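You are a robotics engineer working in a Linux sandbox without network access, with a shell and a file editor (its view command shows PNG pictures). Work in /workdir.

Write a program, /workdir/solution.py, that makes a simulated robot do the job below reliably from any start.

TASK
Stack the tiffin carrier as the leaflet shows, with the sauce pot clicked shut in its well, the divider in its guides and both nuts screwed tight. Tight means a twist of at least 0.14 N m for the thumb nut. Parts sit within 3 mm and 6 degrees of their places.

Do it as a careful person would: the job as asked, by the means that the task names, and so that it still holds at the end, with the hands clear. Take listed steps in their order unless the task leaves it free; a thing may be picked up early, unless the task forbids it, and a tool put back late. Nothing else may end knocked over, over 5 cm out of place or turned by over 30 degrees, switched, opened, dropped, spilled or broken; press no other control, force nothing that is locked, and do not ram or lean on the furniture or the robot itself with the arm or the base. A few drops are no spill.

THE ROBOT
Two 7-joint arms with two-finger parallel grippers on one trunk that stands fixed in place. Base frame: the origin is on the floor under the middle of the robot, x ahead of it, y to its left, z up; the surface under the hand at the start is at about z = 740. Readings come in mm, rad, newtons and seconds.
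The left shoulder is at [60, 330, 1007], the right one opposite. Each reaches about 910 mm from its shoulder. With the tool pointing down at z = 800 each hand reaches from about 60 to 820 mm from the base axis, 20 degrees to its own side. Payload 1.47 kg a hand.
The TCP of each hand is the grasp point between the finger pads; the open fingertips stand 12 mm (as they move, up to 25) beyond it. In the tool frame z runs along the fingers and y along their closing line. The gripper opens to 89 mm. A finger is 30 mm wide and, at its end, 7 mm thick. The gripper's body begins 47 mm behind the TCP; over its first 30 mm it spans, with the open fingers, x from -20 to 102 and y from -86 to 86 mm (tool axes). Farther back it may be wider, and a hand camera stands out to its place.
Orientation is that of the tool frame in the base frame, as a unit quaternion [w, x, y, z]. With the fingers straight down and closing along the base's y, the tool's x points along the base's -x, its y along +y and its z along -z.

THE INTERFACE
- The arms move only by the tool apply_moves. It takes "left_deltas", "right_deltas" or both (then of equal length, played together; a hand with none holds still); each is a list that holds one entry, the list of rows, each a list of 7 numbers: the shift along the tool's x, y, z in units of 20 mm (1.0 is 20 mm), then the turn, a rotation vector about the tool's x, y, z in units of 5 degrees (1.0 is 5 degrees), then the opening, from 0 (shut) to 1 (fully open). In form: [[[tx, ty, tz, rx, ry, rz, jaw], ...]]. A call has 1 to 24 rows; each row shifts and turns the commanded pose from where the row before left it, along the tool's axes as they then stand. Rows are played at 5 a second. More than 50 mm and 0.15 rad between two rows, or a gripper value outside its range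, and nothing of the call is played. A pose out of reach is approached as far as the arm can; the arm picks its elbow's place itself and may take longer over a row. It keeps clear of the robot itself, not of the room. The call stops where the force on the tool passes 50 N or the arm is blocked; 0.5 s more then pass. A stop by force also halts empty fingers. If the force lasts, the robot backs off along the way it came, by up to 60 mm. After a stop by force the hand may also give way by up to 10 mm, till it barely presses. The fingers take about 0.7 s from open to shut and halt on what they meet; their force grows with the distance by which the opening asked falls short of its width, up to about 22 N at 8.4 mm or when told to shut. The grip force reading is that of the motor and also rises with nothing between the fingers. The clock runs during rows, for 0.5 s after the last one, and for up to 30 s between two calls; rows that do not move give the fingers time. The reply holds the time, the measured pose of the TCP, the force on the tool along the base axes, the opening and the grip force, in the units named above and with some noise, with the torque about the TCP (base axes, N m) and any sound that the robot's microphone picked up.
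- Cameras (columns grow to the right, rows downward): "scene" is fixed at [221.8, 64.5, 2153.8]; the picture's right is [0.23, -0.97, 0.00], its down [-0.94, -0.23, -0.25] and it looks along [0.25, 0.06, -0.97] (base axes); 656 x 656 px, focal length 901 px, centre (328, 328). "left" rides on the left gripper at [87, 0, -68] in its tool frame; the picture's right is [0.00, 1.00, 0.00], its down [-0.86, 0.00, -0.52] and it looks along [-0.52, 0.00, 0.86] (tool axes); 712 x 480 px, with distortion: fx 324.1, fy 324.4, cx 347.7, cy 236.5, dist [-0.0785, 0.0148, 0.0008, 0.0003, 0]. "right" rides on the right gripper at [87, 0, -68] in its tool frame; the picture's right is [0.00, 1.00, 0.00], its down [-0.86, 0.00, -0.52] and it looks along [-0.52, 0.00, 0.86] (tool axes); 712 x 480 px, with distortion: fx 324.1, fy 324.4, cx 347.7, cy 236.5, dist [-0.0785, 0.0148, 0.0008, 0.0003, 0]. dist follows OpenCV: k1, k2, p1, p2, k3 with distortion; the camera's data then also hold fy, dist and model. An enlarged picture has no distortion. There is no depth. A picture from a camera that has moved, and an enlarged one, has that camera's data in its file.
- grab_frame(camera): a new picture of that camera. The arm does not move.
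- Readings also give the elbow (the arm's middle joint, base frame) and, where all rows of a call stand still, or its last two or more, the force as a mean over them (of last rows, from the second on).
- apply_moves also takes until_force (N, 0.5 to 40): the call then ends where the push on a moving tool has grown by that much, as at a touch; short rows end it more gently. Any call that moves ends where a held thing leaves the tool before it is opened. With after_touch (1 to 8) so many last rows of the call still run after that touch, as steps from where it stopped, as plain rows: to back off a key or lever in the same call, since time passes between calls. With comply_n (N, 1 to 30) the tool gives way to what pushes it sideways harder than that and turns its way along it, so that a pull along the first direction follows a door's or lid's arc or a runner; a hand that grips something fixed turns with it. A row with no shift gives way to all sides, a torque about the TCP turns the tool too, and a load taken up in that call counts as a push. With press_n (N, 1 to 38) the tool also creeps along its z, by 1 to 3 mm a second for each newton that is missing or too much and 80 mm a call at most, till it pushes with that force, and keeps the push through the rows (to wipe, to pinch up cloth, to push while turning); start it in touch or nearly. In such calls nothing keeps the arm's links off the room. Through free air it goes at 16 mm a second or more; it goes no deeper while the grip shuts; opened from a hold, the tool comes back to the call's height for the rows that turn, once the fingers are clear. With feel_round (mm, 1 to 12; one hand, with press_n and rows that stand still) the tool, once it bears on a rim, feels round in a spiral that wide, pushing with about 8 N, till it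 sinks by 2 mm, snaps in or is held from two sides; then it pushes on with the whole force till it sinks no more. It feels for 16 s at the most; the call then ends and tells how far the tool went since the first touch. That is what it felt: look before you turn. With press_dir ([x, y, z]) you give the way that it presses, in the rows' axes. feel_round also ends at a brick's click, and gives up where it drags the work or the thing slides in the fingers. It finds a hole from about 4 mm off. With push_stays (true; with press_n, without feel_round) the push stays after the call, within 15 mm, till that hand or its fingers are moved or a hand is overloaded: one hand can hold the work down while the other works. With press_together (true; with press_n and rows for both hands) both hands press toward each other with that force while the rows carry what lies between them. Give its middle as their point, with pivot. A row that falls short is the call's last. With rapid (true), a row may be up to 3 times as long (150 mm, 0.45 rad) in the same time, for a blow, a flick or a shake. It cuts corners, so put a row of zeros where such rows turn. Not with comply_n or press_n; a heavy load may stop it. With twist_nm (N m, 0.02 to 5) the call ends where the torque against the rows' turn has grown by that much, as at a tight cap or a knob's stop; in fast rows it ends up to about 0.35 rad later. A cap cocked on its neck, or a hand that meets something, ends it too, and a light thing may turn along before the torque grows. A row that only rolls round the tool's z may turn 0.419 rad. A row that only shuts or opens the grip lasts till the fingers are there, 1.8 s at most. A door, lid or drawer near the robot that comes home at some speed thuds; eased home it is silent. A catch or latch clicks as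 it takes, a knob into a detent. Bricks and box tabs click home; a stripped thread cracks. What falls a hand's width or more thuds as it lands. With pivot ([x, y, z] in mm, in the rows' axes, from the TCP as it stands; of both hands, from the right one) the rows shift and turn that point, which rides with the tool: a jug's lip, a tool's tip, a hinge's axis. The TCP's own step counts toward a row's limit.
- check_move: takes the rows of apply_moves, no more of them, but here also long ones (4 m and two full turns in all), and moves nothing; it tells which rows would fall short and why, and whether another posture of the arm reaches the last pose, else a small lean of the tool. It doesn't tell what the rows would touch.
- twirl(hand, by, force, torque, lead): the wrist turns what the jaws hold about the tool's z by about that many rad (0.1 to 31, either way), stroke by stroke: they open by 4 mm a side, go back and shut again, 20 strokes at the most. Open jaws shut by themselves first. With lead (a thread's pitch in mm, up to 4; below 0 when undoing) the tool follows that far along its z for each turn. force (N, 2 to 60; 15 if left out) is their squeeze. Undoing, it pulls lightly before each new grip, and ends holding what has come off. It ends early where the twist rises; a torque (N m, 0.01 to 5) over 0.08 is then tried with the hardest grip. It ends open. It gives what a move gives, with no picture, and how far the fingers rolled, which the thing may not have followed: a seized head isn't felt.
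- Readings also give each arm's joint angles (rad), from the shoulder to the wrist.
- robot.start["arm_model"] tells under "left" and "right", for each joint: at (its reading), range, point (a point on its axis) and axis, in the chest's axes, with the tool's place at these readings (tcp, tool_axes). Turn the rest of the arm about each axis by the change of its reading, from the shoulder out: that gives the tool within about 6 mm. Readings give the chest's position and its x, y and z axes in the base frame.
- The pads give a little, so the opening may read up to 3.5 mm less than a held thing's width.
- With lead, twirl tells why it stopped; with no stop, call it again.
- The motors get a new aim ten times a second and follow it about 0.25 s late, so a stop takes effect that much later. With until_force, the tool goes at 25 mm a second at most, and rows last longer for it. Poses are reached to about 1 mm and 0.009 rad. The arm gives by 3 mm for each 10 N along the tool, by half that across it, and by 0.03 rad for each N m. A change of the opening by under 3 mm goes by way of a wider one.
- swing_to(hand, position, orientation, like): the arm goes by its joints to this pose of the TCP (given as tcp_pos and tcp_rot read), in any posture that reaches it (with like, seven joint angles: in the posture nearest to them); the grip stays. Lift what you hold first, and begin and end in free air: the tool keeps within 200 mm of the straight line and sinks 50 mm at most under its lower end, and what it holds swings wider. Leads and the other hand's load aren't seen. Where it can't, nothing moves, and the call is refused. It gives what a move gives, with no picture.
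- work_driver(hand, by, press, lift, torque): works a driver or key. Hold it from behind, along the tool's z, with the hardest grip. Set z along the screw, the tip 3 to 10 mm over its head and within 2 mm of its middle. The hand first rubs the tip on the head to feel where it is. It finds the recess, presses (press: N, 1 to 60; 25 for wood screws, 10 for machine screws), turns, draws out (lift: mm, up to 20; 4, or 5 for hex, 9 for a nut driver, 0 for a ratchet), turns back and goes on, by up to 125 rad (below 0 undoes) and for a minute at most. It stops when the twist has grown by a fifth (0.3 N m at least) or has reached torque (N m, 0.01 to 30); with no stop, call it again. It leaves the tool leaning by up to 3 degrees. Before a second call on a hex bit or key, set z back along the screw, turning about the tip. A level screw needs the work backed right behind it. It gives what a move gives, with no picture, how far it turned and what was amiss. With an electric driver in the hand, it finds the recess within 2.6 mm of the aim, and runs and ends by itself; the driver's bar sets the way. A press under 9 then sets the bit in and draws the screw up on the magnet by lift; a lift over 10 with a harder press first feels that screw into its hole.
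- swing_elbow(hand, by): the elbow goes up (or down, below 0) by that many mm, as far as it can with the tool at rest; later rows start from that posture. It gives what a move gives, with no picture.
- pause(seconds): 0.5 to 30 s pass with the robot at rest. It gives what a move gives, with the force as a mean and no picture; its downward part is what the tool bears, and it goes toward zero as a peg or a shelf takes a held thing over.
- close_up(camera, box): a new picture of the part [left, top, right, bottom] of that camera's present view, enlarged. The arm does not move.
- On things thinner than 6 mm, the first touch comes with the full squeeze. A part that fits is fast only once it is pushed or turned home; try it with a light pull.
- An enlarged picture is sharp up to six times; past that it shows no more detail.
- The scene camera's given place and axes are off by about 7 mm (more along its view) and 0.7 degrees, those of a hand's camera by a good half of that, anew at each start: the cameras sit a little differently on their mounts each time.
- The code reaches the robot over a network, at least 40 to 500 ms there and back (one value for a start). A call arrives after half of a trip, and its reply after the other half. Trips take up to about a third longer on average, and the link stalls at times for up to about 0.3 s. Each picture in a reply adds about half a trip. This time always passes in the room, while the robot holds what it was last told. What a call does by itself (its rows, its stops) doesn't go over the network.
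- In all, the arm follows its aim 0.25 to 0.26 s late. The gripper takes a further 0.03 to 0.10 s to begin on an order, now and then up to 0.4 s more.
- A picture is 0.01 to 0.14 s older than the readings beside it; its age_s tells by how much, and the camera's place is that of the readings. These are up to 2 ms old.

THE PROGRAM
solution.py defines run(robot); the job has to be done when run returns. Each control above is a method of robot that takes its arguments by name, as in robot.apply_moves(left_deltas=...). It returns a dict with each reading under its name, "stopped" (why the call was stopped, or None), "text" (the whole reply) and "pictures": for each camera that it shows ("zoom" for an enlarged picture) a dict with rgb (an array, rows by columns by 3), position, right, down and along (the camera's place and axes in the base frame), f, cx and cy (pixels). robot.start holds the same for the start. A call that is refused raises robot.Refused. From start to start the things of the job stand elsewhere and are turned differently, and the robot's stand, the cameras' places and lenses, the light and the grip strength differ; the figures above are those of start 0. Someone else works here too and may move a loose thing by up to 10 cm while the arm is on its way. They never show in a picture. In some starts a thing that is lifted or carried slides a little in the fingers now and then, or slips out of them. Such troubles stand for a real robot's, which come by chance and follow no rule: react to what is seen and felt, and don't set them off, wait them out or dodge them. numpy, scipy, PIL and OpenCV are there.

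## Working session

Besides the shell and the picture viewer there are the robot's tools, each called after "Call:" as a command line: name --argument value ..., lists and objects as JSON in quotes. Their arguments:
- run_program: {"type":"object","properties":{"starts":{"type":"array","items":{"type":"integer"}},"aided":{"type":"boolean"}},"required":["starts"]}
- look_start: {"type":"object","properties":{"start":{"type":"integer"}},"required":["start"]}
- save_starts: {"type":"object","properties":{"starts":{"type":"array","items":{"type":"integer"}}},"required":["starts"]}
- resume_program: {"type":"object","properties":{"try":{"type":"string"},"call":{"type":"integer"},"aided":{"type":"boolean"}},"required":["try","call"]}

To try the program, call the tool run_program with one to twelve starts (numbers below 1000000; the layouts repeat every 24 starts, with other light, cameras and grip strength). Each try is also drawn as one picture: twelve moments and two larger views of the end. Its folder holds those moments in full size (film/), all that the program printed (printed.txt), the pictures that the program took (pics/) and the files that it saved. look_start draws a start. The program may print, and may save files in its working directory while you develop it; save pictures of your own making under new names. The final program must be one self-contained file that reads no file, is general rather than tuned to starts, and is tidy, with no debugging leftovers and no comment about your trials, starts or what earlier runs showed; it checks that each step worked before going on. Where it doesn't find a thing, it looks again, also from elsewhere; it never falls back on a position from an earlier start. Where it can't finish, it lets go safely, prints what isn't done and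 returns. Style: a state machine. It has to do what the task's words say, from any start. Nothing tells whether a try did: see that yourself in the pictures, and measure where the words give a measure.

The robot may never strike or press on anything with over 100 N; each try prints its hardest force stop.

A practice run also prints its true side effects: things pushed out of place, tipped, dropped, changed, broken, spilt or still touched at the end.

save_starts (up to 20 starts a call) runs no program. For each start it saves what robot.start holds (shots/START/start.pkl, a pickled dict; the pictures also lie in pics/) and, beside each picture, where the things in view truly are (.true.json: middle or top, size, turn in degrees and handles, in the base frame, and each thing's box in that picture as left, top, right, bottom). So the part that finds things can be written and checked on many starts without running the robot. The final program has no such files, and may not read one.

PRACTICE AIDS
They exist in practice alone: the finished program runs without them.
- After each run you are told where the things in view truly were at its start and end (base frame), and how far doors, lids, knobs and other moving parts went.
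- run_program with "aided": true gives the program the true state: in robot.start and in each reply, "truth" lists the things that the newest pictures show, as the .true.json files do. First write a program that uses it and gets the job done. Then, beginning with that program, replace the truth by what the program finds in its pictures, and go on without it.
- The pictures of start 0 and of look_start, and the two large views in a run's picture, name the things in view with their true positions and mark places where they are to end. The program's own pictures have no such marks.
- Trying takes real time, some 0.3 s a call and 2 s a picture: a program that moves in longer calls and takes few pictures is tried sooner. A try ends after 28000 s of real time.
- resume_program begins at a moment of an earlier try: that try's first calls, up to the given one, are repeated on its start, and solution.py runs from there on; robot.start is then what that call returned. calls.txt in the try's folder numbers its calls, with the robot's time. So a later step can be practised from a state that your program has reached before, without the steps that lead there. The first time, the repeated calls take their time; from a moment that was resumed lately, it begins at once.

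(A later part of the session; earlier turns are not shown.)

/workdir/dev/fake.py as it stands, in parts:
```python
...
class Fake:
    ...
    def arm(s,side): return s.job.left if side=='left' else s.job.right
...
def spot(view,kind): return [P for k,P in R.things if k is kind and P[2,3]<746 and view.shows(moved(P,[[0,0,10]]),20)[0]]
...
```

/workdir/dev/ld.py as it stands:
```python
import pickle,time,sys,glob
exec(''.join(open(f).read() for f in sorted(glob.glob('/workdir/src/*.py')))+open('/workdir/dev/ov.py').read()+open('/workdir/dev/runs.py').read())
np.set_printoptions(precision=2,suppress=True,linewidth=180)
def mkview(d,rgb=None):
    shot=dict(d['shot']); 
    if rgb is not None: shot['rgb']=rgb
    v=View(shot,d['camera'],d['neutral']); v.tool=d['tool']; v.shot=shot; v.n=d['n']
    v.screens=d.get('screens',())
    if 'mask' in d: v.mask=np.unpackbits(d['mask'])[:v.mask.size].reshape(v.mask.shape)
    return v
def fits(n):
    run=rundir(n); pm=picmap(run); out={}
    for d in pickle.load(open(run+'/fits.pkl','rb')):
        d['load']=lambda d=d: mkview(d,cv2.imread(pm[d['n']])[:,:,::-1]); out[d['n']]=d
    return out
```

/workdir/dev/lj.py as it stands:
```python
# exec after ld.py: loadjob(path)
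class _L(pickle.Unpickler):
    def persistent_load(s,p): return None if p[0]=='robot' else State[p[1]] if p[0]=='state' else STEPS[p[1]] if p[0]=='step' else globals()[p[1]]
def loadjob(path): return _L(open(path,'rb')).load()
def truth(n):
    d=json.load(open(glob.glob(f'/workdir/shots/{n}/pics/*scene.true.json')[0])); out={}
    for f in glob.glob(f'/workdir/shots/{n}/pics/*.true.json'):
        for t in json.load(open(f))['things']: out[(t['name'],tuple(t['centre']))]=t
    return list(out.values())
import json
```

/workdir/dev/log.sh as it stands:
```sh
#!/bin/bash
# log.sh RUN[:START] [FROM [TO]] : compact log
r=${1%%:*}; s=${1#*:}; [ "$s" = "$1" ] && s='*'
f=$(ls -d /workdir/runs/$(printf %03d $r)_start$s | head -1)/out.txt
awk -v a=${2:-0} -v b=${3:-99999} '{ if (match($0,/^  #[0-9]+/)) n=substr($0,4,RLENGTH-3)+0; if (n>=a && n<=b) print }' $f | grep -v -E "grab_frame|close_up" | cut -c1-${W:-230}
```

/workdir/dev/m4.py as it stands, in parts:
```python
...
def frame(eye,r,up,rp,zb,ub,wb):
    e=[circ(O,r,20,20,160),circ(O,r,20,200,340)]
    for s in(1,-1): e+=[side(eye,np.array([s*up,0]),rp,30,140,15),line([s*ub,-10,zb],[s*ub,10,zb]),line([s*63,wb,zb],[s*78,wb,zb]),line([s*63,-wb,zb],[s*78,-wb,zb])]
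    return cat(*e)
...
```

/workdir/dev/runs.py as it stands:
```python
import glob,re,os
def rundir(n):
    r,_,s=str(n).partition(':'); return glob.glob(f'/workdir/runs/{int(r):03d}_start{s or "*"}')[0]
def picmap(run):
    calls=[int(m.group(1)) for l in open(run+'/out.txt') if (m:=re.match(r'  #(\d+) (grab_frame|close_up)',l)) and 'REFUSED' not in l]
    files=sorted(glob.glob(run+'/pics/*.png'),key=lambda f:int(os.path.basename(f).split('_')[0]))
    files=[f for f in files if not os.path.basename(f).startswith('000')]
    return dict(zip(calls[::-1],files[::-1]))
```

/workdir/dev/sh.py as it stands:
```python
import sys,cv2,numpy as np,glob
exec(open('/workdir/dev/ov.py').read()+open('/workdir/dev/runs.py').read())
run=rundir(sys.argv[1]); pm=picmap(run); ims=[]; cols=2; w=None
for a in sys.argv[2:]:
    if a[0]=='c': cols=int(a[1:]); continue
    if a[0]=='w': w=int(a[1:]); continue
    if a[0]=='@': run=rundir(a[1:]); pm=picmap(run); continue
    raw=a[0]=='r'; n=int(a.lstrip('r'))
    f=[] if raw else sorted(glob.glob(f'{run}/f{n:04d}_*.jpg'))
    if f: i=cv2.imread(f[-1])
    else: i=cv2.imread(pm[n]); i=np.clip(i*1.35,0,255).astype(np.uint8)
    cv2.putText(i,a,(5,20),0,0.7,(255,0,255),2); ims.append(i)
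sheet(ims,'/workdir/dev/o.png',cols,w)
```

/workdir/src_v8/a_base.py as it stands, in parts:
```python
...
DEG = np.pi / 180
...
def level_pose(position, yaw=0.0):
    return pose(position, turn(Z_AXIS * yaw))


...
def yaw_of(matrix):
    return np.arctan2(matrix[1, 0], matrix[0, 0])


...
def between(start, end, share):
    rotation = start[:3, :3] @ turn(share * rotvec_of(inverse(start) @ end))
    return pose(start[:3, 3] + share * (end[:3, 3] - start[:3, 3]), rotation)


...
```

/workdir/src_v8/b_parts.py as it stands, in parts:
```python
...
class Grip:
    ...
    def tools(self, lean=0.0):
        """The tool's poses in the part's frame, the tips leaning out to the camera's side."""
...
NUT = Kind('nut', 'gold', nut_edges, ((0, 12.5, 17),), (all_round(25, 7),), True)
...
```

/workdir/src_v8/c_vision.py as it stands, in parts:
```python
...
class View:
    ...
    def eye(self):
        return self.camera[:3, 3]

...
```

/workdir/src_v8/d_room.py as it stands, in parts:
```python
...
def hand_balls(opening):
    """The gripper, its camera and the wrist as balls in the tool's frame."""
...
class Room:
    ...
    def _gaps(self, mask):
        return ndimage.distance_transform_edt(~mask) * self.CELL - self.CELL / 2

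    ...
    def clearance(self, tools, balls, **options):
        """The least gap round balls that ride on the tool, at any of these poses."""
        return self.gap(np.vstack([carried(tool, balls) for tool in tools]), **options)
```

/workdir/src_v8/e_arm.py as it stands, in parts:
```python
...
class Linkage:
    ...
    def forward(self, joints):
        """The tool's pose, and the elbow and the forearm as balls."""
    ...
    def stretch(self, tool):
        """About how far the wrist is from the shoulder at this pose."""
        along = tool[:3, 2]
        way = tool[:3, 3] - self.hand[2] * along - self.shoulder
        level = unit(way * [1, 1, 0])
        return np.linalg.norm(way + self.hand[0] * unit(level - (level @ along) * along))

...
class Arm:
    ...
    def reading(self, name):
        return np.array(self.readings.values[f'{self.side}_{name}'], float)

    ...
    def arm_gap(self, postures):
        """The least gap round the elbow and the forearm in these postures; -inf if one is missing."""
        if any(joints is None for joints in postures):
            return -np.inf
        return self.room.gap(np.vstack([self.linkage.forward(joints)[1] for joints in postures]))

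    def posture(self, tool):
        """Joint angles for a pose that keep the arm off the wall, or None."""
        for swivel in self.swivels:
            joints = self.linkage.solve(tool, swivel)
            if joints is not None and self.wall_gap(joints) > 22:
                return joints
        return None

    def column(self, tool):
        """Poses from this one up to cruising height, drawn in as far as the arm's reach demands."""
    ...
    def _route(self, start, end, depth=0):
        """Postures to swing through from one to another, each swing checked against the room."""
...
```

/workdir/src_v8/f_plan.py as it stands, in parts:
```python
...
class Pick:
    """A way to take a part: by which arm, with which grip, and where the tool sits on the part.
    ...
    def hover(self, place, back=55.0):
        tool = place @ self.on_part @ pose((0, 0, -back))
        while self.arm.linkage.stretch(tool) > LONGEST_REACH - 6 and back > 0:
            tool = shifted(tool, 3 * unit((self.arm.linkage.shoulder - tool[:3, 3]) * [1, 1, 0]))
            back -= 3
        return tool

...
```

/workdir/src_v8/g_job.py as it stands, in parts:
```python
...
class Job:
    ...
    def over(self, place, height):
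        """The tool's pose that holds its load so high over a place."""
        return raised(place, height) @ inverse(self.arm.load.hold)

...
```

View /workdir/dev/o.png

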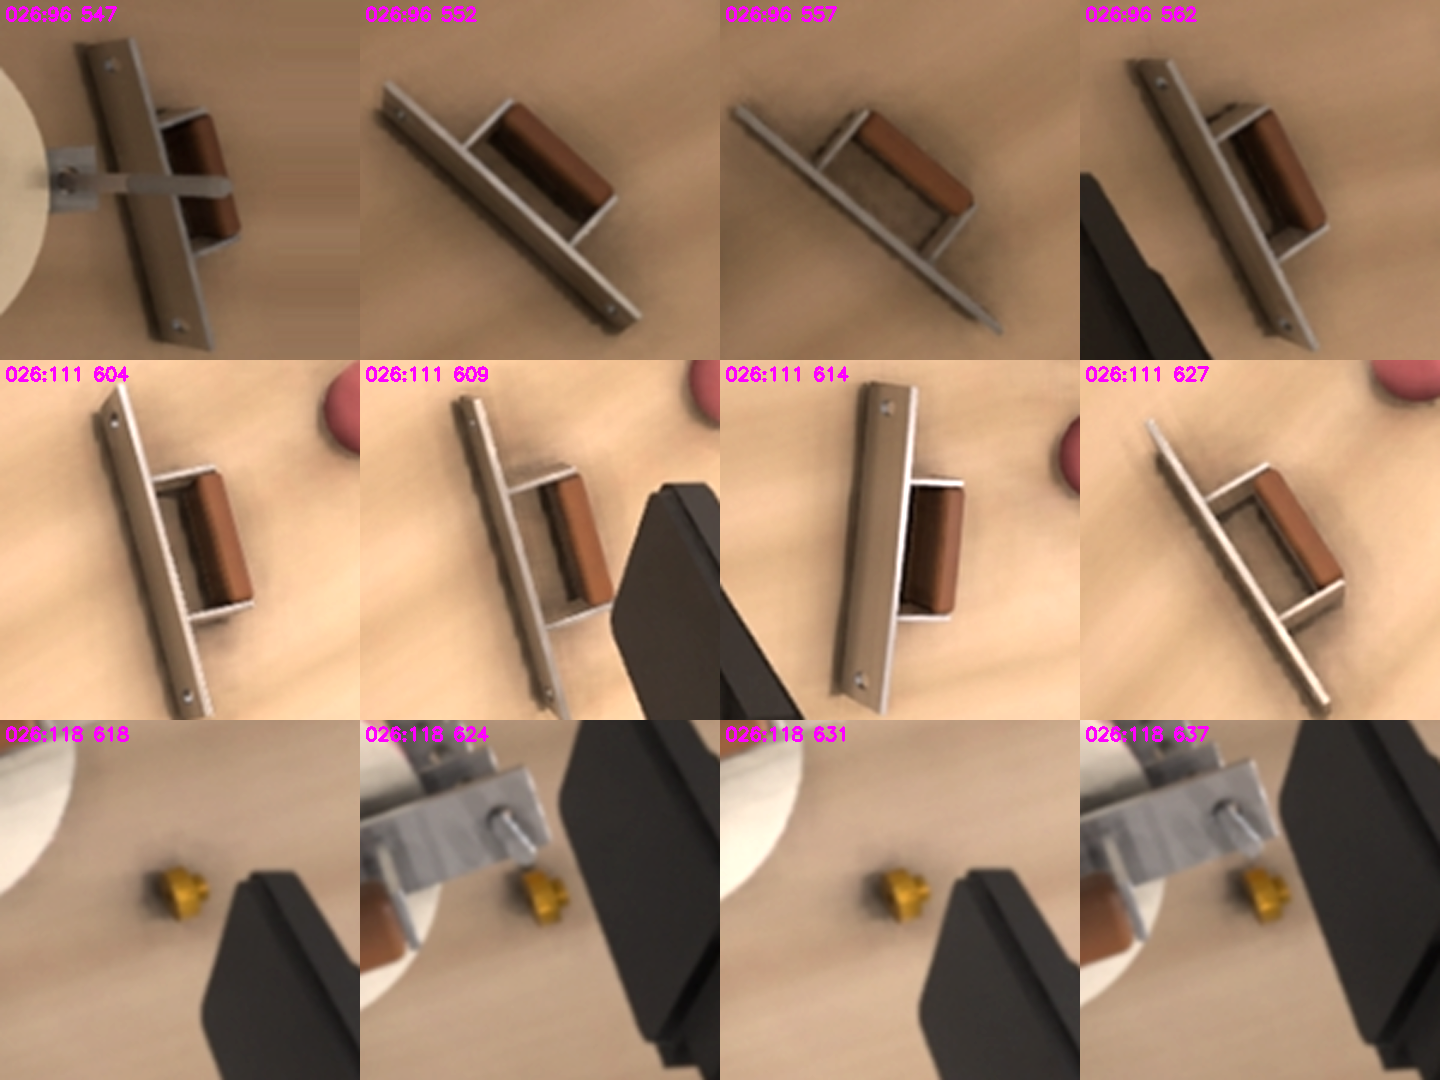

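```bash
cd /workdir; W=170 dev/log.sh 20:40 308 345 | grep -v -E "pause|miss" | head -40; echo; W=170 dev/log.sh 16:22 452 490 | grep -E "SPOT|FIT|!!|==" | head; for r in 016_start22 016_start33 016_start8 020_start40; do echo $r; grep -E "^Not done" runs/$r/out.txt | head -1; done; cat dev/harness.py | head -150
```

```text
 FIT fit_level divider_edges #309 at [772.72  64.3  744.  ] yaw 96.0 tilt 2.0 moved [ 0.43 -0.55  0.  ] [-0.   -0.01  0.26] agree 0.53
 FIT fit_level divider_edges #309 at [772.71  64.3  744.  ] yaw 96.0 tilt 2.0 moved [-0. -0. -0.] [ 0. -0.  0.] agree 0.53
 FIT read_hold divider_edges #309 at [772.78  63.86 742.68] yaw 96.0 tilt 2.1 moved [ 0.07 -0.43 -1.33] [0.   0.67 0.01] agree 0.63
  #310 559s apply4 l [769.7, 68.5, 814.5] w2.9 F[1.0, -0.9, 0.1] M[-0.02, -0.03, -0.01]  
== state_align step 4 call 310 real 934
  #311 562s apply9 l [732.1, 84.5, 1024.2] w0.0 F[0.1, 0.3, -0.2] M[0.01, 0.0, 0.02]  heard: thud
  #312 563s swing l [732.1, 85.0, 1024.7] w0.0 F[-0.3, 0.6, -0.4] M[-0.01, 0.0, -0.01]  stopped: the held thing left the tool; the commanded pose is now the measured one
!! TROUBLE state_align the left arm was stopped: stopped (left hand): the held thing left the tool; the commanded pose is now the measured one
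ALIGN: the left arm was stopped: stopped (left hand): the held thing left the tool; the commanded pose is now the measured one
== state_recover step 4 call 312 real 940
  #314 566s apply2 l [732.1, 84.7, 1024.5] w7.9 F[-0.18, 0.15, 0.18] M[0.03, 0.02, -0.01]  
== state_find_carrier step 4 call 314 real 943
  #315 567s apply2 l [732.1, 84.6, 1024.5] w89.2 F[-0.23, -0.16, 0.17] M[0.01, 0.01, -0.04]  
  #316 570s swing l [602.0, 156.0, 1025.4] w89.2 F[-0.2, 0.3, -0.8] M[0.0, 0.01, 0.06]  
  #317 571s apply1 l [602.4, 156.4, 1019.6] w89.2 F[-0.3, -0.5, -1.1] M[0.01, 0.01, -0.02]  
 FIT fit_level carrier_edges #320 at [644.81 141.55 740.  ] yaw 82.7 tilt 0.0 moved [-0.19  0.05  0.  ] [0.   0.   0.67] agree 0.84
== state_find_part step 4 call 320 real 963
  #321 579s apply1 l [601.9, 157.1, 1025.7] w89.2 F[0.9, 0.6, -0.8] M[-0.05, 0.0, -0.02]  
  #322 581s swing l [576.4, 329.5, 1024.7] w89.2 F[-0.5, -0.3, -0.3] M[0.01, -0.05, -0.02]  
  #323 583s apply1 l [575.2, 330.1, 1019.1] w89.2 F[-0.2, -0.4, 0.2] M[0.0, -0.01, -0.01]  
 SPOT #325 divider: [753.  48.]
  #326 586s apply1 l [574.1, 329.1, 1025.4] w89.2 F[-0.2, 0.3, -0.5] M[-0.01, -0.02, 0.02]  
  #327 589s swing l [712.9, 65.2, 1024.7] w89.2 F[0.1, 0.7, -0.4] M[-0.02, 0.01, 0.01]  
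  #328 590s apply1 l [712.5, 65.0, 1022.9] w89.2 F[0.5, -0.1, -0.2] M[0.01, 0.04, 0.01]  
 FIT fit_level divider_edges #331 at [751.33  51.75 744.  ] yaw 95.1 tilt 0.0 moved [-2.04  3.46  0.  ] [ 0.   0.  -0.6] agree 0.89
 FIT fit_level divider_edges #331 at [751.33  51.75 744.  ] yaw 95.1 tilt 0.0 moved [0. 0. 0.] [ 0.  0. -0.] agree 0.89
== state_pick step 4 call 331 real 984
 PICK left lean 20 skew 0 at [751.29  52.21 789.47] heading -85 gap 4.1 relay None
  #332 594s apply2 l [712.7, 65.8, 1022.9] w21.2 F[-0.01, 0.13, 0.09] M[0.04, 0.01, -0.02]  
  #333 595s apply1 l [712.6, 66.8, 1025.3] w21.2 F[0.0, -0.1, -0.2] M[-0.02, 0.01, -0.01]  
  #334 598s swing l [708.8, 86.8, 1025.1] w21.2 F[0.6, 0.8, 0.0] M[-0.01, 0.03, 0.01]  
  #335 600s apply8 l [749.4, 70.0, 843.4] w21.2 F[1.0, -0.2, 0.7] M[-0.02, -0.01, -0.04]  
 FIT fit_level divider_edges #337 at [751.31  50.96 744.  ] yaw 95.2 tilt 0.0 moved [-0.02 -0.79  0.  ] [0.   0.   0.07] agree 0.93
 FIT fit_level divider_edges #337 at [751.31  50.96 744.  ] yaw 95.2 tilt 0.0 moved [0. 0. 0.] [0. 0. 0.] agree 0.93
  #338 604s apply2 l [749.5, 61.9, 823.0] w21.2 F[-0.2, -0.3, 1.0] M[0.02, -0.03, 0.0]  
  #339 606s apply8 l [751.0, 50.7, 788.5] w21.2 F[-0.3, 0.3, 0.2] M[0.04, -0.01, 0.01] {'until_force': 6} 
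  #340 608s apply2 l [751.4, 50.9, 788.6] w2.9 F[0.13, -0.02, -0.1] M[-0.03, 0.03, -0.03]  
 FIT fit_level divider_edges #342 at [751.41  50.78 744.  ] yaw 95.0 tilt 0.0 moved [ 0.09 -0.18  0.  ] [ 0.    0.   -0.18] agree 0.94
 FIT fit_level divider_edges #342 at [751.42  50.78 744.  ] yaw 95.0 tilt 0.0 moved [0.01 0.   0.  ] [ 0.    0.   -0.01] agree 0.94
 FIT read_hold divider_edges #342 at [751.04  51.   740.85] yaw 95.2 tilt 0.9 moved [-0.38  0.22 -3.15] [0.35 0.78 0.2 ] agree 0.91

!! TROUBLE state_set_down the right hand was stopped: stopped in row 9 (right hand): the held thing left the tool; the commanded pose is now the measured one
== state_recover step 7 call 452 real 1246
== state_find_carrier step 7 call 455 real 1249
 FIT measure carrier_edges #461 at [591.65 160.26 740.  ] yaw 90.4 tilt 0.0 moved [-0.85  0.26  0.  ] [0.   0.   0.39] agree 0.72
== state_find_part step 7 call 461 real 1258
 SPOT #466 handle: 
 SPOT #471 handle: [ 635. -172.]
 FIT measure handle_edges #477 at [ 636.13 -170.13  740.  ] yaw 178.5 tilt 0.0 moved [1.38 1.87 0.  ] [ 0.   0.  -1.5] agree 0.94
== state_pick step 7 call 482 real 1281
 FIT measure handle_edges #489 at [ 636.19 -170.55  740.  ] yaw 178.9 tilt 0.0 moved [ 0.06 -0.41  0.  ] [0.   0.   0.41] agree 0.86
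016_start22
016_start33
016_start8
020_start40


# ================================================================ development harness
import re, sys, pickle, time, traceback, os, io
np.set_printoptions(precision=2, suppress=True, linewidth=200)
NAMES={'tiffin frame':FRAME,'green tiffin tin':GREEN_TIN,'yellow tiffin tin':YELLOW_TIN,'pink tiffin tin':PINK_TIN,'divider':DIVIDER,'sauce pot':POT,'sauce pot stopper':STOPPER,'tiffin lid':LID,'tiffin handle':HANDLE,'thumb nut':NUT}
class Spy:
    def __init__(s, robot): s.r=robot; s.start=robot.start; s.Refused=robot.Refused; s.n=0; s.truth=None; s.side='left'; s.pic=0
    def __getattr__(s, name):
        f=getattr(s.r,name)
        def g(**k):
            s.n+=1
            try: r=f(**k)
            except s.r.Refused as e: print(f'  #{s.n} {name} REFUSED',e,{a:b for a,b in k.items() if 'deltas' not in a}); raise
            side=k.get('hand') or k.get('camera') or ('right' if 'right_deltas' in k else 'left' if 'left_deltas' in k else s.side); s.side=side
            if 'truth' in r: s.truth=r['truth']
            if name in('grab_frame','close_up'): print(f'  #{s.n} {name} {k.get("box","")}'); s.pic=s.n; return r
            rows=k.get(side+'_deltas',[[]])[0]; opt={a:b for a,b in k.items() if a not in('hand','position','orientation','like','seconds') and 'deltas' not in a}
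            known=('t:','left_','right_','chest','left joints allow','right joints allow')
            extra=' | '.join(l for l in r['text'].split('\n') if l and not l.startswith(known))
            extra=re.sub(r' \((left|right) hand\)','',extra); extra=re.sub(r'the force on the tool changed by as much as was asked[^|]*','TOUCH ',extra)
            if name=='swing_to':
                dq=np.array(r[side+'_joint angles'])-k['like']
                if np.abs(dq).max()>0.25 or s.n<10: extra+=f' POSTURE like {np.array(k["like"])} got {np.array(r[side+"_joint angles"])}'
            if side+'_tcp_pos' in r:
                print(f'  #{s.n} {r["t"]:.0f}s {name[:5]}{len(rows) or ""} {side[0]} {r[side+"_tcp_pos"]} w{r[side+"_width"]} F{r.get(side+"_mean force",r[side+"_wrist_force"])} M{r[side+"_ft_torque"]} {opt or ""} {extra[:400]}')
            else: print(f'  #{s.n} {name} {r["text"][:400]}')
            return r
        return g
class Saver(pickle.Pickler):
    def persistent_id(s,o):
        if isinstance(o,Spy): return ('robot',0)
        if isinstance(o,State): return ('state',o.name)
        if isinstance(o,Step): return ('step',STEPS.index(o))
        if isinstance(o,(Kind,type)) or callable(o):
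            for n,v in globals().items():
                if v is o and (isinstance(o,Kind) or getattr(o,'__module__',None)==Job.__module__): return ('global',n)
class Loader(pickle.Unpickler):
    def persistent_load(s,p):
        return SPY if p[0]=='robot' else State[p[1]] if p[0]=='state' else STEPS[p[1]] if p[0]=='step' else globals()[p[1]]
_view_init=View.__init__
def _vi(s,shot,*a,**k): _view_init(s,shot,*a,**k); s.shot=shot; s.n=SPY.pic if SPY else 0
View.__init__=_vi; SPY=None; QUIET=[0]
_fit=fit
def true_of(kind,near):
    ts=[t for t in (SPY.truth or []) if NAMES.get(t['name']) is kind] if not isinstance(SPY.truth,dict) else [t for t in SPY.truth['things'] if NAMES.get(t['name']) is kind]
    return min(ts,key=lambda t:np.linalg.norm(np.array(t['centre'][:2])-near[:2])) if ts else None
def fit(views,edges,guess,loose,fine=None,origin=None):
    place,ag=_fit(views,edges,guess,loose,fine,origin)
    if QUIET[0]: return place,ag
    who=sys._getframe(1).f_code.co_name; name=getattr(edges,'__name__','posts').replace('<lambda>','posts')
    d=inverse(guess)@place
    print(f' FIT {who} {name} #{views[-1].n} at {place[:3,3]} yaw {yaw_of(place)/DEG:.1f} tilt {tilt_of(place)/DEG:.1f} moved {place[:3,3]-guess[:3,3]} {rotvec_of(d)/DEG} agree {ag:.2f}')
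    if PICTURES:
        for v in views:
            cv2.imwrite(f'f{v.n:04d}_{who}_{name}.jpg',overlay(v,[(edges,place)],v.shot['rgb']))
            keep=dict(shot={k:x for k,x in v.shot.items() if k!='rgb'},camera=v.camera,screens=v.screens,neutral=v.neutral,tool=v.tool,mask=np.packbits(v.mask),guess=guess,place=place,loose=loose,fine=fine,origin=origin,edges=name,who=who,n=v.n)
            FITS.append(keep)
    return place,ag
FITS=[]; T0=time.time()
_calibrate=calibrate
def calibrate(views,tin):
    m0=inverse(views[0].tool)@views[0].camera; QUIET[0]=1
    try: ag=_calibrate(views,tin)
    finally: QUIET[0]=0
    d=inverse(m0)@inverse(views[0].tool)@views[0].camera
    print(f' CAL {len(views)} views agree {ag:.2f} shift {d[:3,3]} turn {rotvec_of(d)/DEG}'); return ag
_spot=spot
def spot(view,kind,*a,**k):
    f=_spot(view,kind,*a,**k); print(f' SPOT #{view.n} {kind.name}:',' '.join(f'{p[:2,3].round()}' for p in f)); return f
def dump_room(job):
    r=job.room; im=np.full(r.taken.shape+(3,),230,np.uint8); im[r.taken]=(60,60,60); im[r.gap_to_tall<0]=(0,0,200); im[:,r.cells[0,:,1]>=r.wall_y]=(200,100,0)
    cv2.imwrite(f'room{SPY.n:04d}.png',cv2.resize(im[::-1,::-1],None,fx=2,fy=2,interpolation=cv2.INTER_NEAREST))
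def _wrap_state(name):
    f=getattr(Job,name)
    def g(job):
        SPY.t0=time.time()
        print(f'== {name} step {len(job.stacked)} call {SPY.n} real {time.time()-T0:.0f}')
        if SAVE:
            with open(f's{SPY.n}.pkl','wb') as o: Saver(o).dump(job)
        if name in('state_pick','state_calibrate'): dump_room(job)
        if name=='state_pick': p=job.pick; print(' PICK',p.arm.side,'lean',round(np.arccos(-p.on_part[2,2])/DEG),'skew',round(tilt_of(p.tip)/DEG),'at',(job.place@p.on_part)[:3,3],'heading',round(yaw_of(job.place@p.on_part)/DEG),'gap',round(p.room_at(job.place),1),'relay',job.spot[:2,3] if p.relayed else None)
        if STOP and STOP(job): return State.DONE
        try: return f(job)
        except Trouble as e: print('!! TROUBLE',name,e); raise
    setattr(Job,name,g)
for _n in [n for n in vars(Job) if n.startswith('state_')]: _wrap_state(_n)
def fix_job(job):
    r=job.room
    if r.cells[0,0,0]!=WORK_X[0]:
        n=Room(); k=n.taken.shape[0]-r.taken.shape[0]; n.wall_y=r.wall_y; n.pillars=r.pillars
        n.taken[k:]=r.taken; n.gap_to_loose=n._gaps(n.taken); n.gap_to_tall=np.pad(r.gap_to_tall,((k,0),(0,0)),'edge'); r.__dict__.update(n.__dict__)
        job.stacked=[(kd,level_pose([*p[:2,3],TABLE_Z+st.z],yaw_of(p))) for (kd,p),st in zip(job.stacked,STEPS)]
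    job.__dict__.setdefault('failed_picks',[])
    job.left.swivels=(30*DEG,50*DEG,70*DEG)
_ho=Job.height_over
def _height_over(s,p):
    h=_ho(s,p); print(f'   height {h:.1f} tilt {tilt_of(s.arm.tool@s.arm.load.hold)/DEG:.1f} ({sys._getframe(1).f_code.co_name})'); return h
Job.height_over=_height_over
_ch=Job.check_hold
def _check_hold(s):
    h=s.arm.load.hold; r=_ch(s); d=s.arm.load.hold@inverse(h)
    if s.arm.load.hold is not h: print('!! slid',s.arm.load.kind.name,s.state.name,d[:3,3].round(1),(rotvec_of(d)/DEG).round(1))
    return r
Job.check_hold=_check_hold
_tc=tin_colour
def tin_colour(view,place,least=0.15):
    k=_tc(view,place,least)
    if least>0.15: print(f' TIN #{view.n}',k and k.name,[l for l in (0.4,0.5,0.6,0.7,0.8,0.9) if _tc(view,place,l)][-1:])
    return k
_tw=Arm.twist
def _twist(s):
    t=_tw(s); print(f' TWIST {t:.3f}'); return t
Arm.twist=_twist
_keep=Arm.keep_aim
def keep_aim(s,c):
    d=s.tool[:3,3]-c[:3,3]; TRACK.append((SPY.n,*d))
    if np.linalg.norm(d)>2: print('   miss',d)
    _keep(s,c)
Arm.keep_aim=keep_aim; TRACK=[]
def run(robot):
    global SPY
    real=sys.stdout; sys.stdout=open('out.txt','w',buffering=1); SPY=Spy(robot)
    try:
        if RESUME:
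            job=Loader(open(RESUME,'rb')).load(); SPY.n=int(os.path.basename(RESUME)[1:-4])
            for a in(job.left,job.right): a.at_rest=False
            job.left.rest()
            fix_job(job)
        else: job=Job(SPY)
        (EXPERIMENT or Job.run)(job)
    except Exception: traceback.print_exc(file=sys.stdout); print(traceback.format_exc()[-300:],file=real)
    finally:
        pickle.dump(FITS,open('fits.pkl','wb')); pickle.dump(TRACK,open('track.pkl','wb')); sys.stdout=real
        print(''.join(l for l in open('out.txt') if l.startswith(('!!','Not done'))).replace('!! TROUBLE state_','')[-300:])
```

```bash
cd /workdir; ls runs/026_start118/s69*.pkl; cat > dev/t40.py <<'E'
exec(open('/workdir/dev/ld.py').read()); exec(open('/workdir/dev/lj.py').read())
job=loadjob('/workdir/runs/026_start118/s696.pkl'); arm=job.left
start=arm.reading('joint angles'); print('spot',job.spot[:3,3],yaw_of(job.spot)/DEG, 'start',start, 'like', arm.posture(arm.tool))
goal=arm.column(job.over(job.spot,60))[-1]; end=arm.posture(goal); print('end',end)
ps=np.linspace(start,end,25); pl=np.array([arm.linkage.forward(j)[0][:3,3] for j in ps])
print(np.linalg.norm(pl-np.linspace(pl[0],pl[-1],25),axis=1).max(), pl[:,2].min(), arm._gaps(*ps), arm._gaps(start,end), arm.room.wall_y)
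print(arm._route(start,end))
E
python3 dev/t40.py; cat dev/fake.py | head -120
```

```text
runs/026_start118/s694.pkl
runs/026_start118/s695.pkl
runs/026_start118/s696.pkl
spot [600.  20. 740.] 0.0 start [ 0.48  0.78 -0.67  0.84  0.71  1.87 -2.31] like [ 0.49  0.79 -0.69  0.84  0.73  1.88 -2.32]
end None
"""Kinematic stand-in: ideal arm, truth instead of vision. python3 dev/fake.py [starts]"""
exec(open('/workdir/dev/ld.py').read()+open('/workdir/dev/lj.py').read())
import io,contextlib,traceback
NAMES={'tiffin frame':FRAME,'green tiffin tin':GREEN_TIN,'yellow tiffin tin':YELLOW_TIN,'pink tiffin tin':PINK_TIN,'divider':DIVIDER,'sauce pot':POT,'sauce pot stopper':STOPPER,'tiffin lid':LID,'tiffin handle':HANDLE,'thumb nut':NUT}
class Refused(Exception): pass
class Fake:
    Refused=Refused
    def __init__(s,n,jitter=0):
        s.start=pickle.load(open(f'/workdir/shots/{n}/start.pkl','rb')); s.v=dict(s.start); s.v['text']=''; s.v['stopped']=None; s.t=0; s.calls=0; s.pics=0; s.held=None; s.notes=[]
        s.things=[]
        for t in truth(n):
            k=NAMES.get(t['name']) or Kind(t['name'],'',None,((0,25,t['size'][2]),) if 'holder' not in t['name'] else ((-20,24,16),(20,24,16)))
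            s.things.append([k,level_pose([*t['centre'][:2],t['foot_top_z'][0]],t['yaw']*DEG)])
        s.small=np.zeros((8,8,3),np.uint8)
    def arm(s,side): return s.job.left if side=='left' else s.job.right
    def put(s,side,T,q):
        s.v=dict(s.v); s.v[side+'_tcp_pos']=T[:3,3]; s.v[side+'_tcp_rot']=np.roll(Rotation.from_matrix(T[:3,:3]).as_quat(),1); s.v[side+'_joint angles']=q; s.v['stopped']=None
        if s.held: s.held[0][1]=T@s.held[1]
    def pause(s,seconds): s.t+=seconds+.6; s.calls+=1; s.v=dict(s.v,stopped=None,left_ft_torque=[0,0,.3]); return s.v
    def swing_to(s,hand,position,orientation,like):
        s.t+=4; s.calls+=1; s.put(hand,pose(position,Rotation.from_quat(np.roll(orientation,-1)).as_matrix()),np.array(like)); return s.v
    def apply_moves(s,left_deltas=None,right_deltas=None,until_force=None,**k):
        side='left' if left_deltas else 'right'; a=s.arm(side); T=a.tool; q=a.reading('joint angles'); s.calls+=1; s.t+=.8; stop=None
        for r in (left_deltas or right_deltas)[0]:
            s.t+=.2; T=T@pose(np.array(r[:3])*20,turn(np.array(r[3:6])*5*DEG))
            assert np.linalg.norm(r[:3])*20<=50 and np.linalg.norm(r[3:6])*5*DEG<=(.15 if any(r[:5]) else .419),r
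            if 'twist_nm' in k and (T@s.job.released.hold)[2,3]<s.job.seat[2,3]+1.05: stop='twist'; break
            if until_force and s.held:
                floor=s.job.seat[2,3]+THREAD_RUN*(s.held[0][0] is NUT) if s.job.state in(State.ENTER,State.SEAT,State.SCREW) else TABLE_Z
                z=(T@s.held[1])[2,3]
                if z<floor: T=raised(T,floor-z); stop='touch'; break
            if np.any(r[:6]):
                p=a.posture(T)
                if p is None: s.notes.append(f'unreachable row {s.job.state.name} {s.job.step.kind.name} {T[:3,3].round()} stretch {a.linkage.stretch(T):.0f}')
                else: q=p
        s.put(side,T,q); w=r[6]*89
        if w==0 and not s.held and s.job.state is State.PICK:
            th=min((t for t in s.things if t[0] is s.job.step.kind),key=lambda t:np.linalg.norm(t[1][:3,3]-T[:3,3])); th[1]=th[1]@s.job.pick.tip; s.held=(th,inverse(T)@th[1],s.job.pick.grip.width)
        if w>0: s.held=None
        s.v[side+'_width']=s.held[2] if s.held else max(w,25*(s.job.state is State.SCREW)); s.v['stopped']=stop; return s.v
    def grab_frame(s,camera): s.pics+=1; return {'pictures':{camera:s.start['pictures'][camera]}}
    def close_up(s,camera,box): s.pics+=1; return {'pictures':{'zoom':s.start['pictures'][camera]}}
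_table=Room._table
def fake_table(room,view):
    if R.job.state is State.SURVEY and R.calls==0: return _table(room,view)
    c=room.cells; seen=view.shows(c); free=(c[...,1]<room.wall_y)&~((c[...,0]>850)&(c[...,1]>-20))
    for k,P in R.things:
        if R.held and R.held[0][1] is P: continue
        for x,r,top in k.bulk:
            for z in np.linspace(0,top,max(2,int(top/10))):
                m=moved(P,[x,0,z]); sc=(view.eye[2]-TABLE_Z)/(view.eye[2]-m[2]); free&=np.linalg.norm(c-(view.eye+sc*(m-view.eye)),axis=-1)>sc*r
    return seen,seen&free
Room._table=fake_table
def spot(view,kind): return [P for k,P in R.things if k is kind and P[2,3]<746 and view.shows(moved(P,[[0,0,10]]),20)[0]]
def spot_carrier(view,top): return spot(view,FRAME)
def fit(views,edges,guess,*a): return guess,1.0
def calibrate(views,tin): R.notes.append(f'cal{len(views)}') if len(views)<6 else 0; return 1.0
def tin_colour(view,place,least=0): return min((t for t in R.things if t[0] in TINS),key=lambda t:np.linalg.norm(t[1][:3,3]-place[:3,3]))[0]
View.share=lambda *a:0.0
def clarity(*a): return 1.0
def go(n,mod=None):
    global R
    R=Fake(n)
    if mod: mod(R)
    job=R.job=Job(R); log=[]
    sp=Job.state_pick
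    def pick():
        p=job.pick; T=job.place@p.on_part; lean=round(np.arccos(-p.on_part[2,2])/DEG)
        if p.relayed or lean or p.room_at(job.place)<8: log.append(f"{job.step.kind.name}:{p.arm.side[0]}{lean}"+(f"s{tilt_of(p.tip)/DEG:.0f}" if tilt_of(p.tip) else '')+('R' if p.relayed else '')+f"g{p.room_at(job.place):.0f}")
        return sp(job)
    job.state_pick=pick
    out=io.StringIO(); t=time.process_time()
    with contextlib.redirect_stdout(out):
        try: job.run()
        except Exception: print('X:',traceback.format_exc())
    bad=[l for l in out.getvalue().splitlines() if not l.startswith(('height','entered','slid','nut height'))]
    print(n,f'done {len(job.stacked)} t{R.t:.0f} calls {R.calls} pics {R.pics} cpu {time.process_time()-t:.0f}',' '.join(log)); 
    for l in list(dict.fromkeys(bad))[:14]+list(dict.fromkeys(R.notes))[:4]: print('      ',l)
    sys.stdout.flush()
if __name__=='__main__':
    for n in map(int,sys.argv[1:]): go(n)Traceback (most recent call last):
  File "/workdir/dev/t40.py", line 5, in <module>
    ps=np.linspace(start,end,25); pl=np.array([arm.linkage.forward(j)[0][:3,3] for j in ps])
    delta = np.subtract(stop, start, dtype=type(dt))
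TypeError: unsupported operand type(s) for -: 'NoneType' and 'float'
```

```bash
cd /workdir; grep -E "SPOT.*nut|PICK|!!" runs/026_start118/out.txt | cut -c1-150 | head -50; python3 dev/fake.py 22; python3 dev/sh.py 026:118 619 632 r624 688
```

```text
 SPOT #8 nut: [519.  36.] [694. 130.]
 SPOT #11 nut: [519.  36.] [692. 130.]
 SPOT #14 nut: [518.  38.]
 PICK left lean 0 skew 0 at [560.67 316.25 788.95] heading 25 gap 26.3 relay None
!! slid green tin ALIGN [1.4 0.  5.2] [-0.7 -0.5 -0.9]
 PICK left lean 0 skew 0 at [410.67 110.73 774.49] heading 3 gap 43.5 relay None
 PICK left lean 0 skew 0 at [489.97 187.44 771.79] heading 0 gap 20.3 relay None
!! slid stopper ALIGN [0.2 0.1 1.7] [0.4 0.1 0. ]
!! slid stopper ENTER [-0.2  0.   2.6] [-0.1 -0.6 -0. ]
 PICK left lean 0 skew 0 at [674.67 349.99 788.95] heading -60 gap 57.9 relay None
!! slid yellow tin ALIGN [ 0.4 -0.   3.5] [-0.4  0.1 -0.3]
 PICK left lean 0 skew 0 at [728.85 234.23 785.84] heading 70 gap 41.0 relay None
 PICK left lean 0 skew 0 at [407.84 -66.09 788.95] heading 15 gap 57.9 relay None
!! TROUBLE state_pick the fingers met something beside the pink tin
PICK: the fingers met something beside the pink tin
 PICK left lean 0 skew 0 at [344.86 -75.38 788.95] heading 14 gap 84.0 relay None
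!! TROUBLE state_align the left hand was stopped: stopped in row 8 (left hand): the held thing left the tool; the commanded pose is now the measured o
 PICK left lean 0 skew 0 at [324.45   2.72 788.95] heading 15 gap 75.7 relay None
 PICK left lean 0 skew 0 at [635.5  -54.39 773.69] heading -15 gap 31.8 relay None
 PICK right lean 0 skew 0 at [ 635.35 -169.14  789.3 ] heading -3 gap 17.2 relay [ 560. -100.]
 PICK left lean 0 skew 0 at [ 559.19 -100.1   789.3 ] heading -2 gap 57.1 relay None
 SPOT #594 nut: [518.  40.] [690. 135.]
 PICK left lean 0 skew 0 at [517.89  39.5  772.16] heading 0 gap 18.2 relay None
!! TROUBLE state_align the left hand was stopped: stopped in row 7 (left hand): the held thing left the tool; the commanded pose is now the measured o
 SPOT #624 nut: [690. 134.]
!! TROUBLE state_find_part the nut is out of reach
 SPOT #637 nut: [690. 134.]
!! TROUBLE state_find_part the nut is out of reach
 SPOT #650 nut: [690. 134.]
!! TROUBLE state_find_part the nut is out of reach
 SPOT #663 nut: [690. 134.]
!! TROUBLE state_find_part the nut is out of reach
 SPOT #676 nut: [690. 134.]
 PICK left lean 20 skew 0 at [690.89 133.63 775.77] heading -135 gap 0.1 relay [600.  20.]
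!! TROUBLE state_set_down the left arm has no clear way to [ 554.   46. 1025.]
!! TROUBLE state_set_down the left arm has no clear way to [ 554.   46. 1025.]
!! TROUBLE state_set_down the left arm has no clear way to [ 554.   46. 1025.]
!! TROUBLE state_set_down the left arm has no clear way to [ 554.   46. 1025.]
22 done 10 t1335 calls 688 pics 179 cpu 41 handle:r0Rg21 nut:l10Rg4
```

View /workdir/dev/o.png

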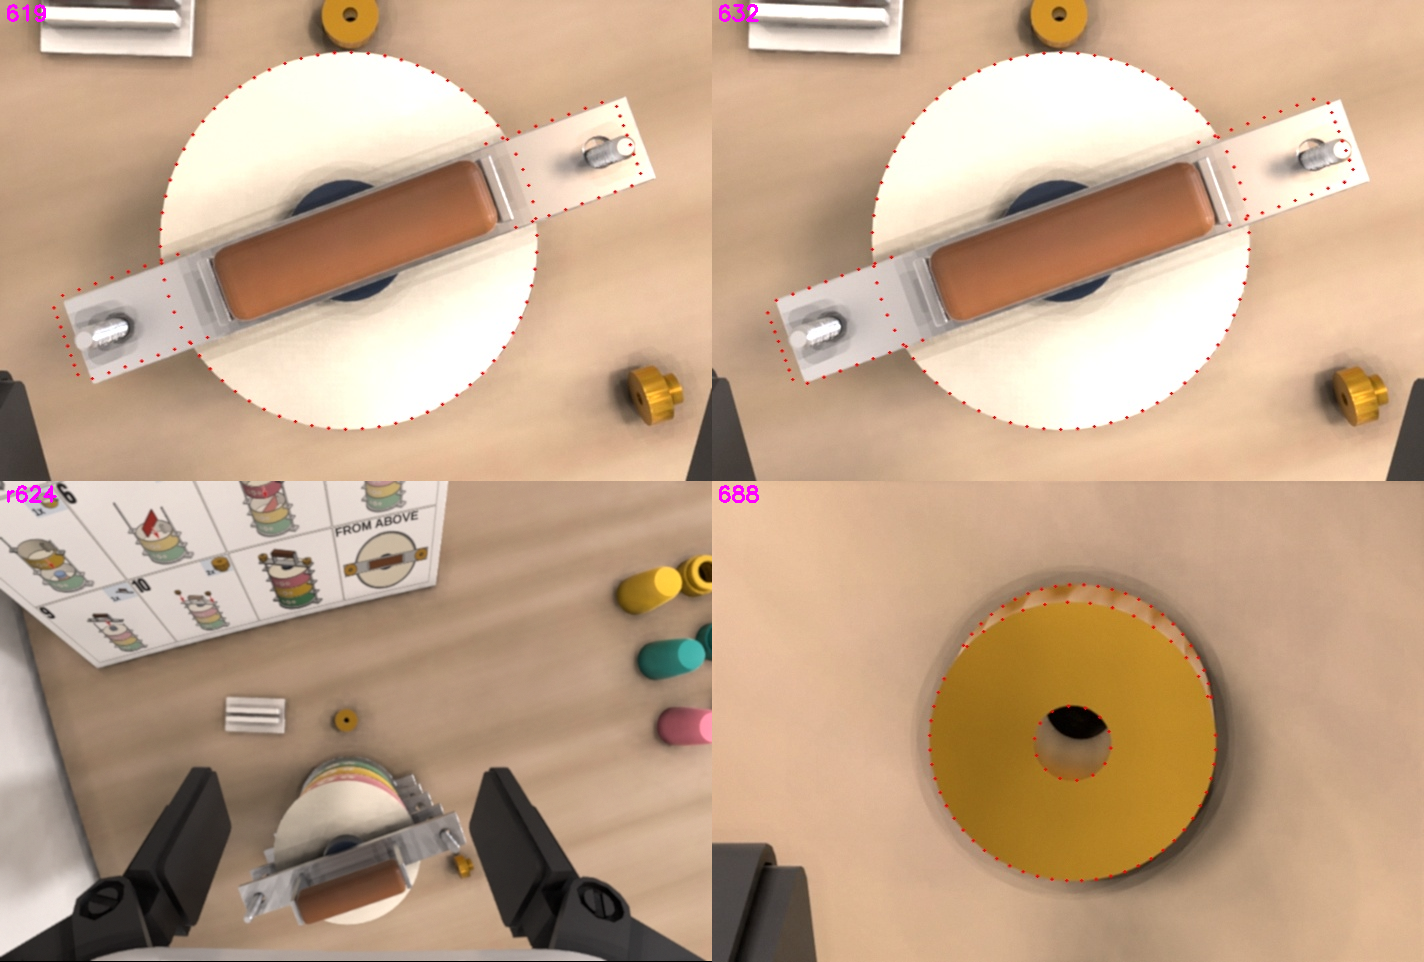

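```bash
cd /workdir; ls runs/026_start118 | grep -v -E "^f0|^s[0-9]|^room"; cat > dev/t41.py <<'E'
exec(open('/workdir/dev/ld.py').read()); exec(open('/workdir/dev/lj.py').read())
job=loadjob('/workdir/runs/026_start118/s625.pkl'); place=level_pose([690.4,133.2,740]); print(job.frame[:3,3], job.room.wall_y)
import copy
r=job.room
r.taken&=np.linalg.norm(r.cells[...,:2]-place[:2,3],axis=-1)>24; r.gap_to_loose=r._gaps(r.taken)
for arm in (job.left,job.right):
  for lean in range(0,55,10):
    best=[]
    for on in NUT.grips[0].tools(lean*DEG):
        p=Pick(arm,NUT.grips[0],on,np.eye(4)); tool=place@on
        if arm.posture(tool) is None: continue
        col=arm.column(p.hover(place)); way=[between(tool,col[0],s) for s in (0,.25,.5,.75)]+col
        a=arm.arm_gap([arm.posture(s) for s in (tool,col[0],col[-1])]); hb=hand_balls(p.opening)
        h=r.clearance(way,hb); h2=r.clearance(way,hb,loose=False); h3=r.clearance(way[:5],hb)
        best.append((round(min(a,h),1),round(yaw_of(tool)/DEG),round(a,1),round(h,1),round(h2,1),round(h3,1),round(arm.linkage.stretch(tool))))
    print(arm.side,lean,[tuple(map(float,b)) for b in sorted(best,reverse=True)[:3]])
E
python3 dev/t41.py
```

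```text
calls.txt
film
film.png
fits.pkl
out.txt
pics
printed.txt
solution.py
track.pkl
[594.12 162.34 740.  ] 500.0
left 0 [(-2.5, 30.0, 36.1, -2.5, -2.5, -2.5, 585.0), (-5.6, -60.0, 36.1, -5.6, -5.6, -5.6, 585.0), (-6.2, 120.0, 36.1, -6.2, -6.2, -6.2, 585.0)]
left 10 [(-3.4, 105.0, 46.1, -3.4, -3.4, -3.4, 609.0), (-8.1, -135.0, 48.7, -8.1, -8.1, -8.1, 606.0), (-8.6, 120.0, 50.7, -8.6, -8.6, -8.6, 618.0)]
left 20 [(-0.3, -135.0, 64.6, -0.3, -0.3, -0.3, 630.0), (-4.1, 105.0, 62.4, -4.1, -4.1, -0.1, 636.0), (-10.9, 90.0, 50.8, -10.9, -10.9, -10.9, 615.0)]
left 30 [(-6.5, -120.0, 63.2, -6.5, -6.5, -6.5, 625.0), (-9.2, 90.0, 58.0, -9.2, -9.2, -9.0, 635.0), (-13.0, 75.0, 43.8, -13.0, -13.0, -13.0, 603.0)]
left 40 [(-9.7, 75.0, 56.2, -9.7, -9.7, -9.7, 614.0), (-13.0, 60.0, 44.4, -13.0, -13.0, -13.0, 570.0), (-13.0, -90.0, 34.5, -13.0, -13.0, -13.0, 557.0)]
left 50 [(-8.6, -105.0, 48.7, -8.6, -8.6, -8.6, 612.0), (-11.3, 75.0, 71.0, -11.3, -11.3, -11.3, 628.0), (-13.0, 60.0, 53.2, -13.0, -13.0, -13.0, 576.0)]
right 0 []
right 10 []
right 20 [(-13.0, 60.0, 38.7, -13.0, -13.0, -13.0, 633.0), (-19.3, 45.0, 36.9, -19.3, -19.3, -19.3, 627.0), (-25.8, 30.0, 36.2, -25.8, -25.8, -25.8, 627.0)]
right 30 [(-13.0, 75.0, 49.6, -13.0, -13.0, -13.0, 617.0), (-13.0, 60.0, 45.1, -13.0, -13.0, -13.0, 601.0), (-22.4, 45.0, 49.7, -22.4, -22.4, -22.4, 592.0)]
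right 40 [(4.4, 90.0, 76.8, 4.4, 4.4, 4.4, 626.0), (-9.7, 75.0, 58.7, -9.7, -9.7, -9.7, 596.0), (-37.0, 15.0, 56.5, -37.0, -37.0, -37.0, 573.0)]
right 50 [(6.4, 90.0, 96.7, 6.4, 6.4, 6.4, 616.0), (-9.1, 75.0, 73.4, -9.1, -9.1, -9.1, 580.0), (-37.0, 0.0, 46.0, -37.0, -37.0, -37.0, 576.0)]
```

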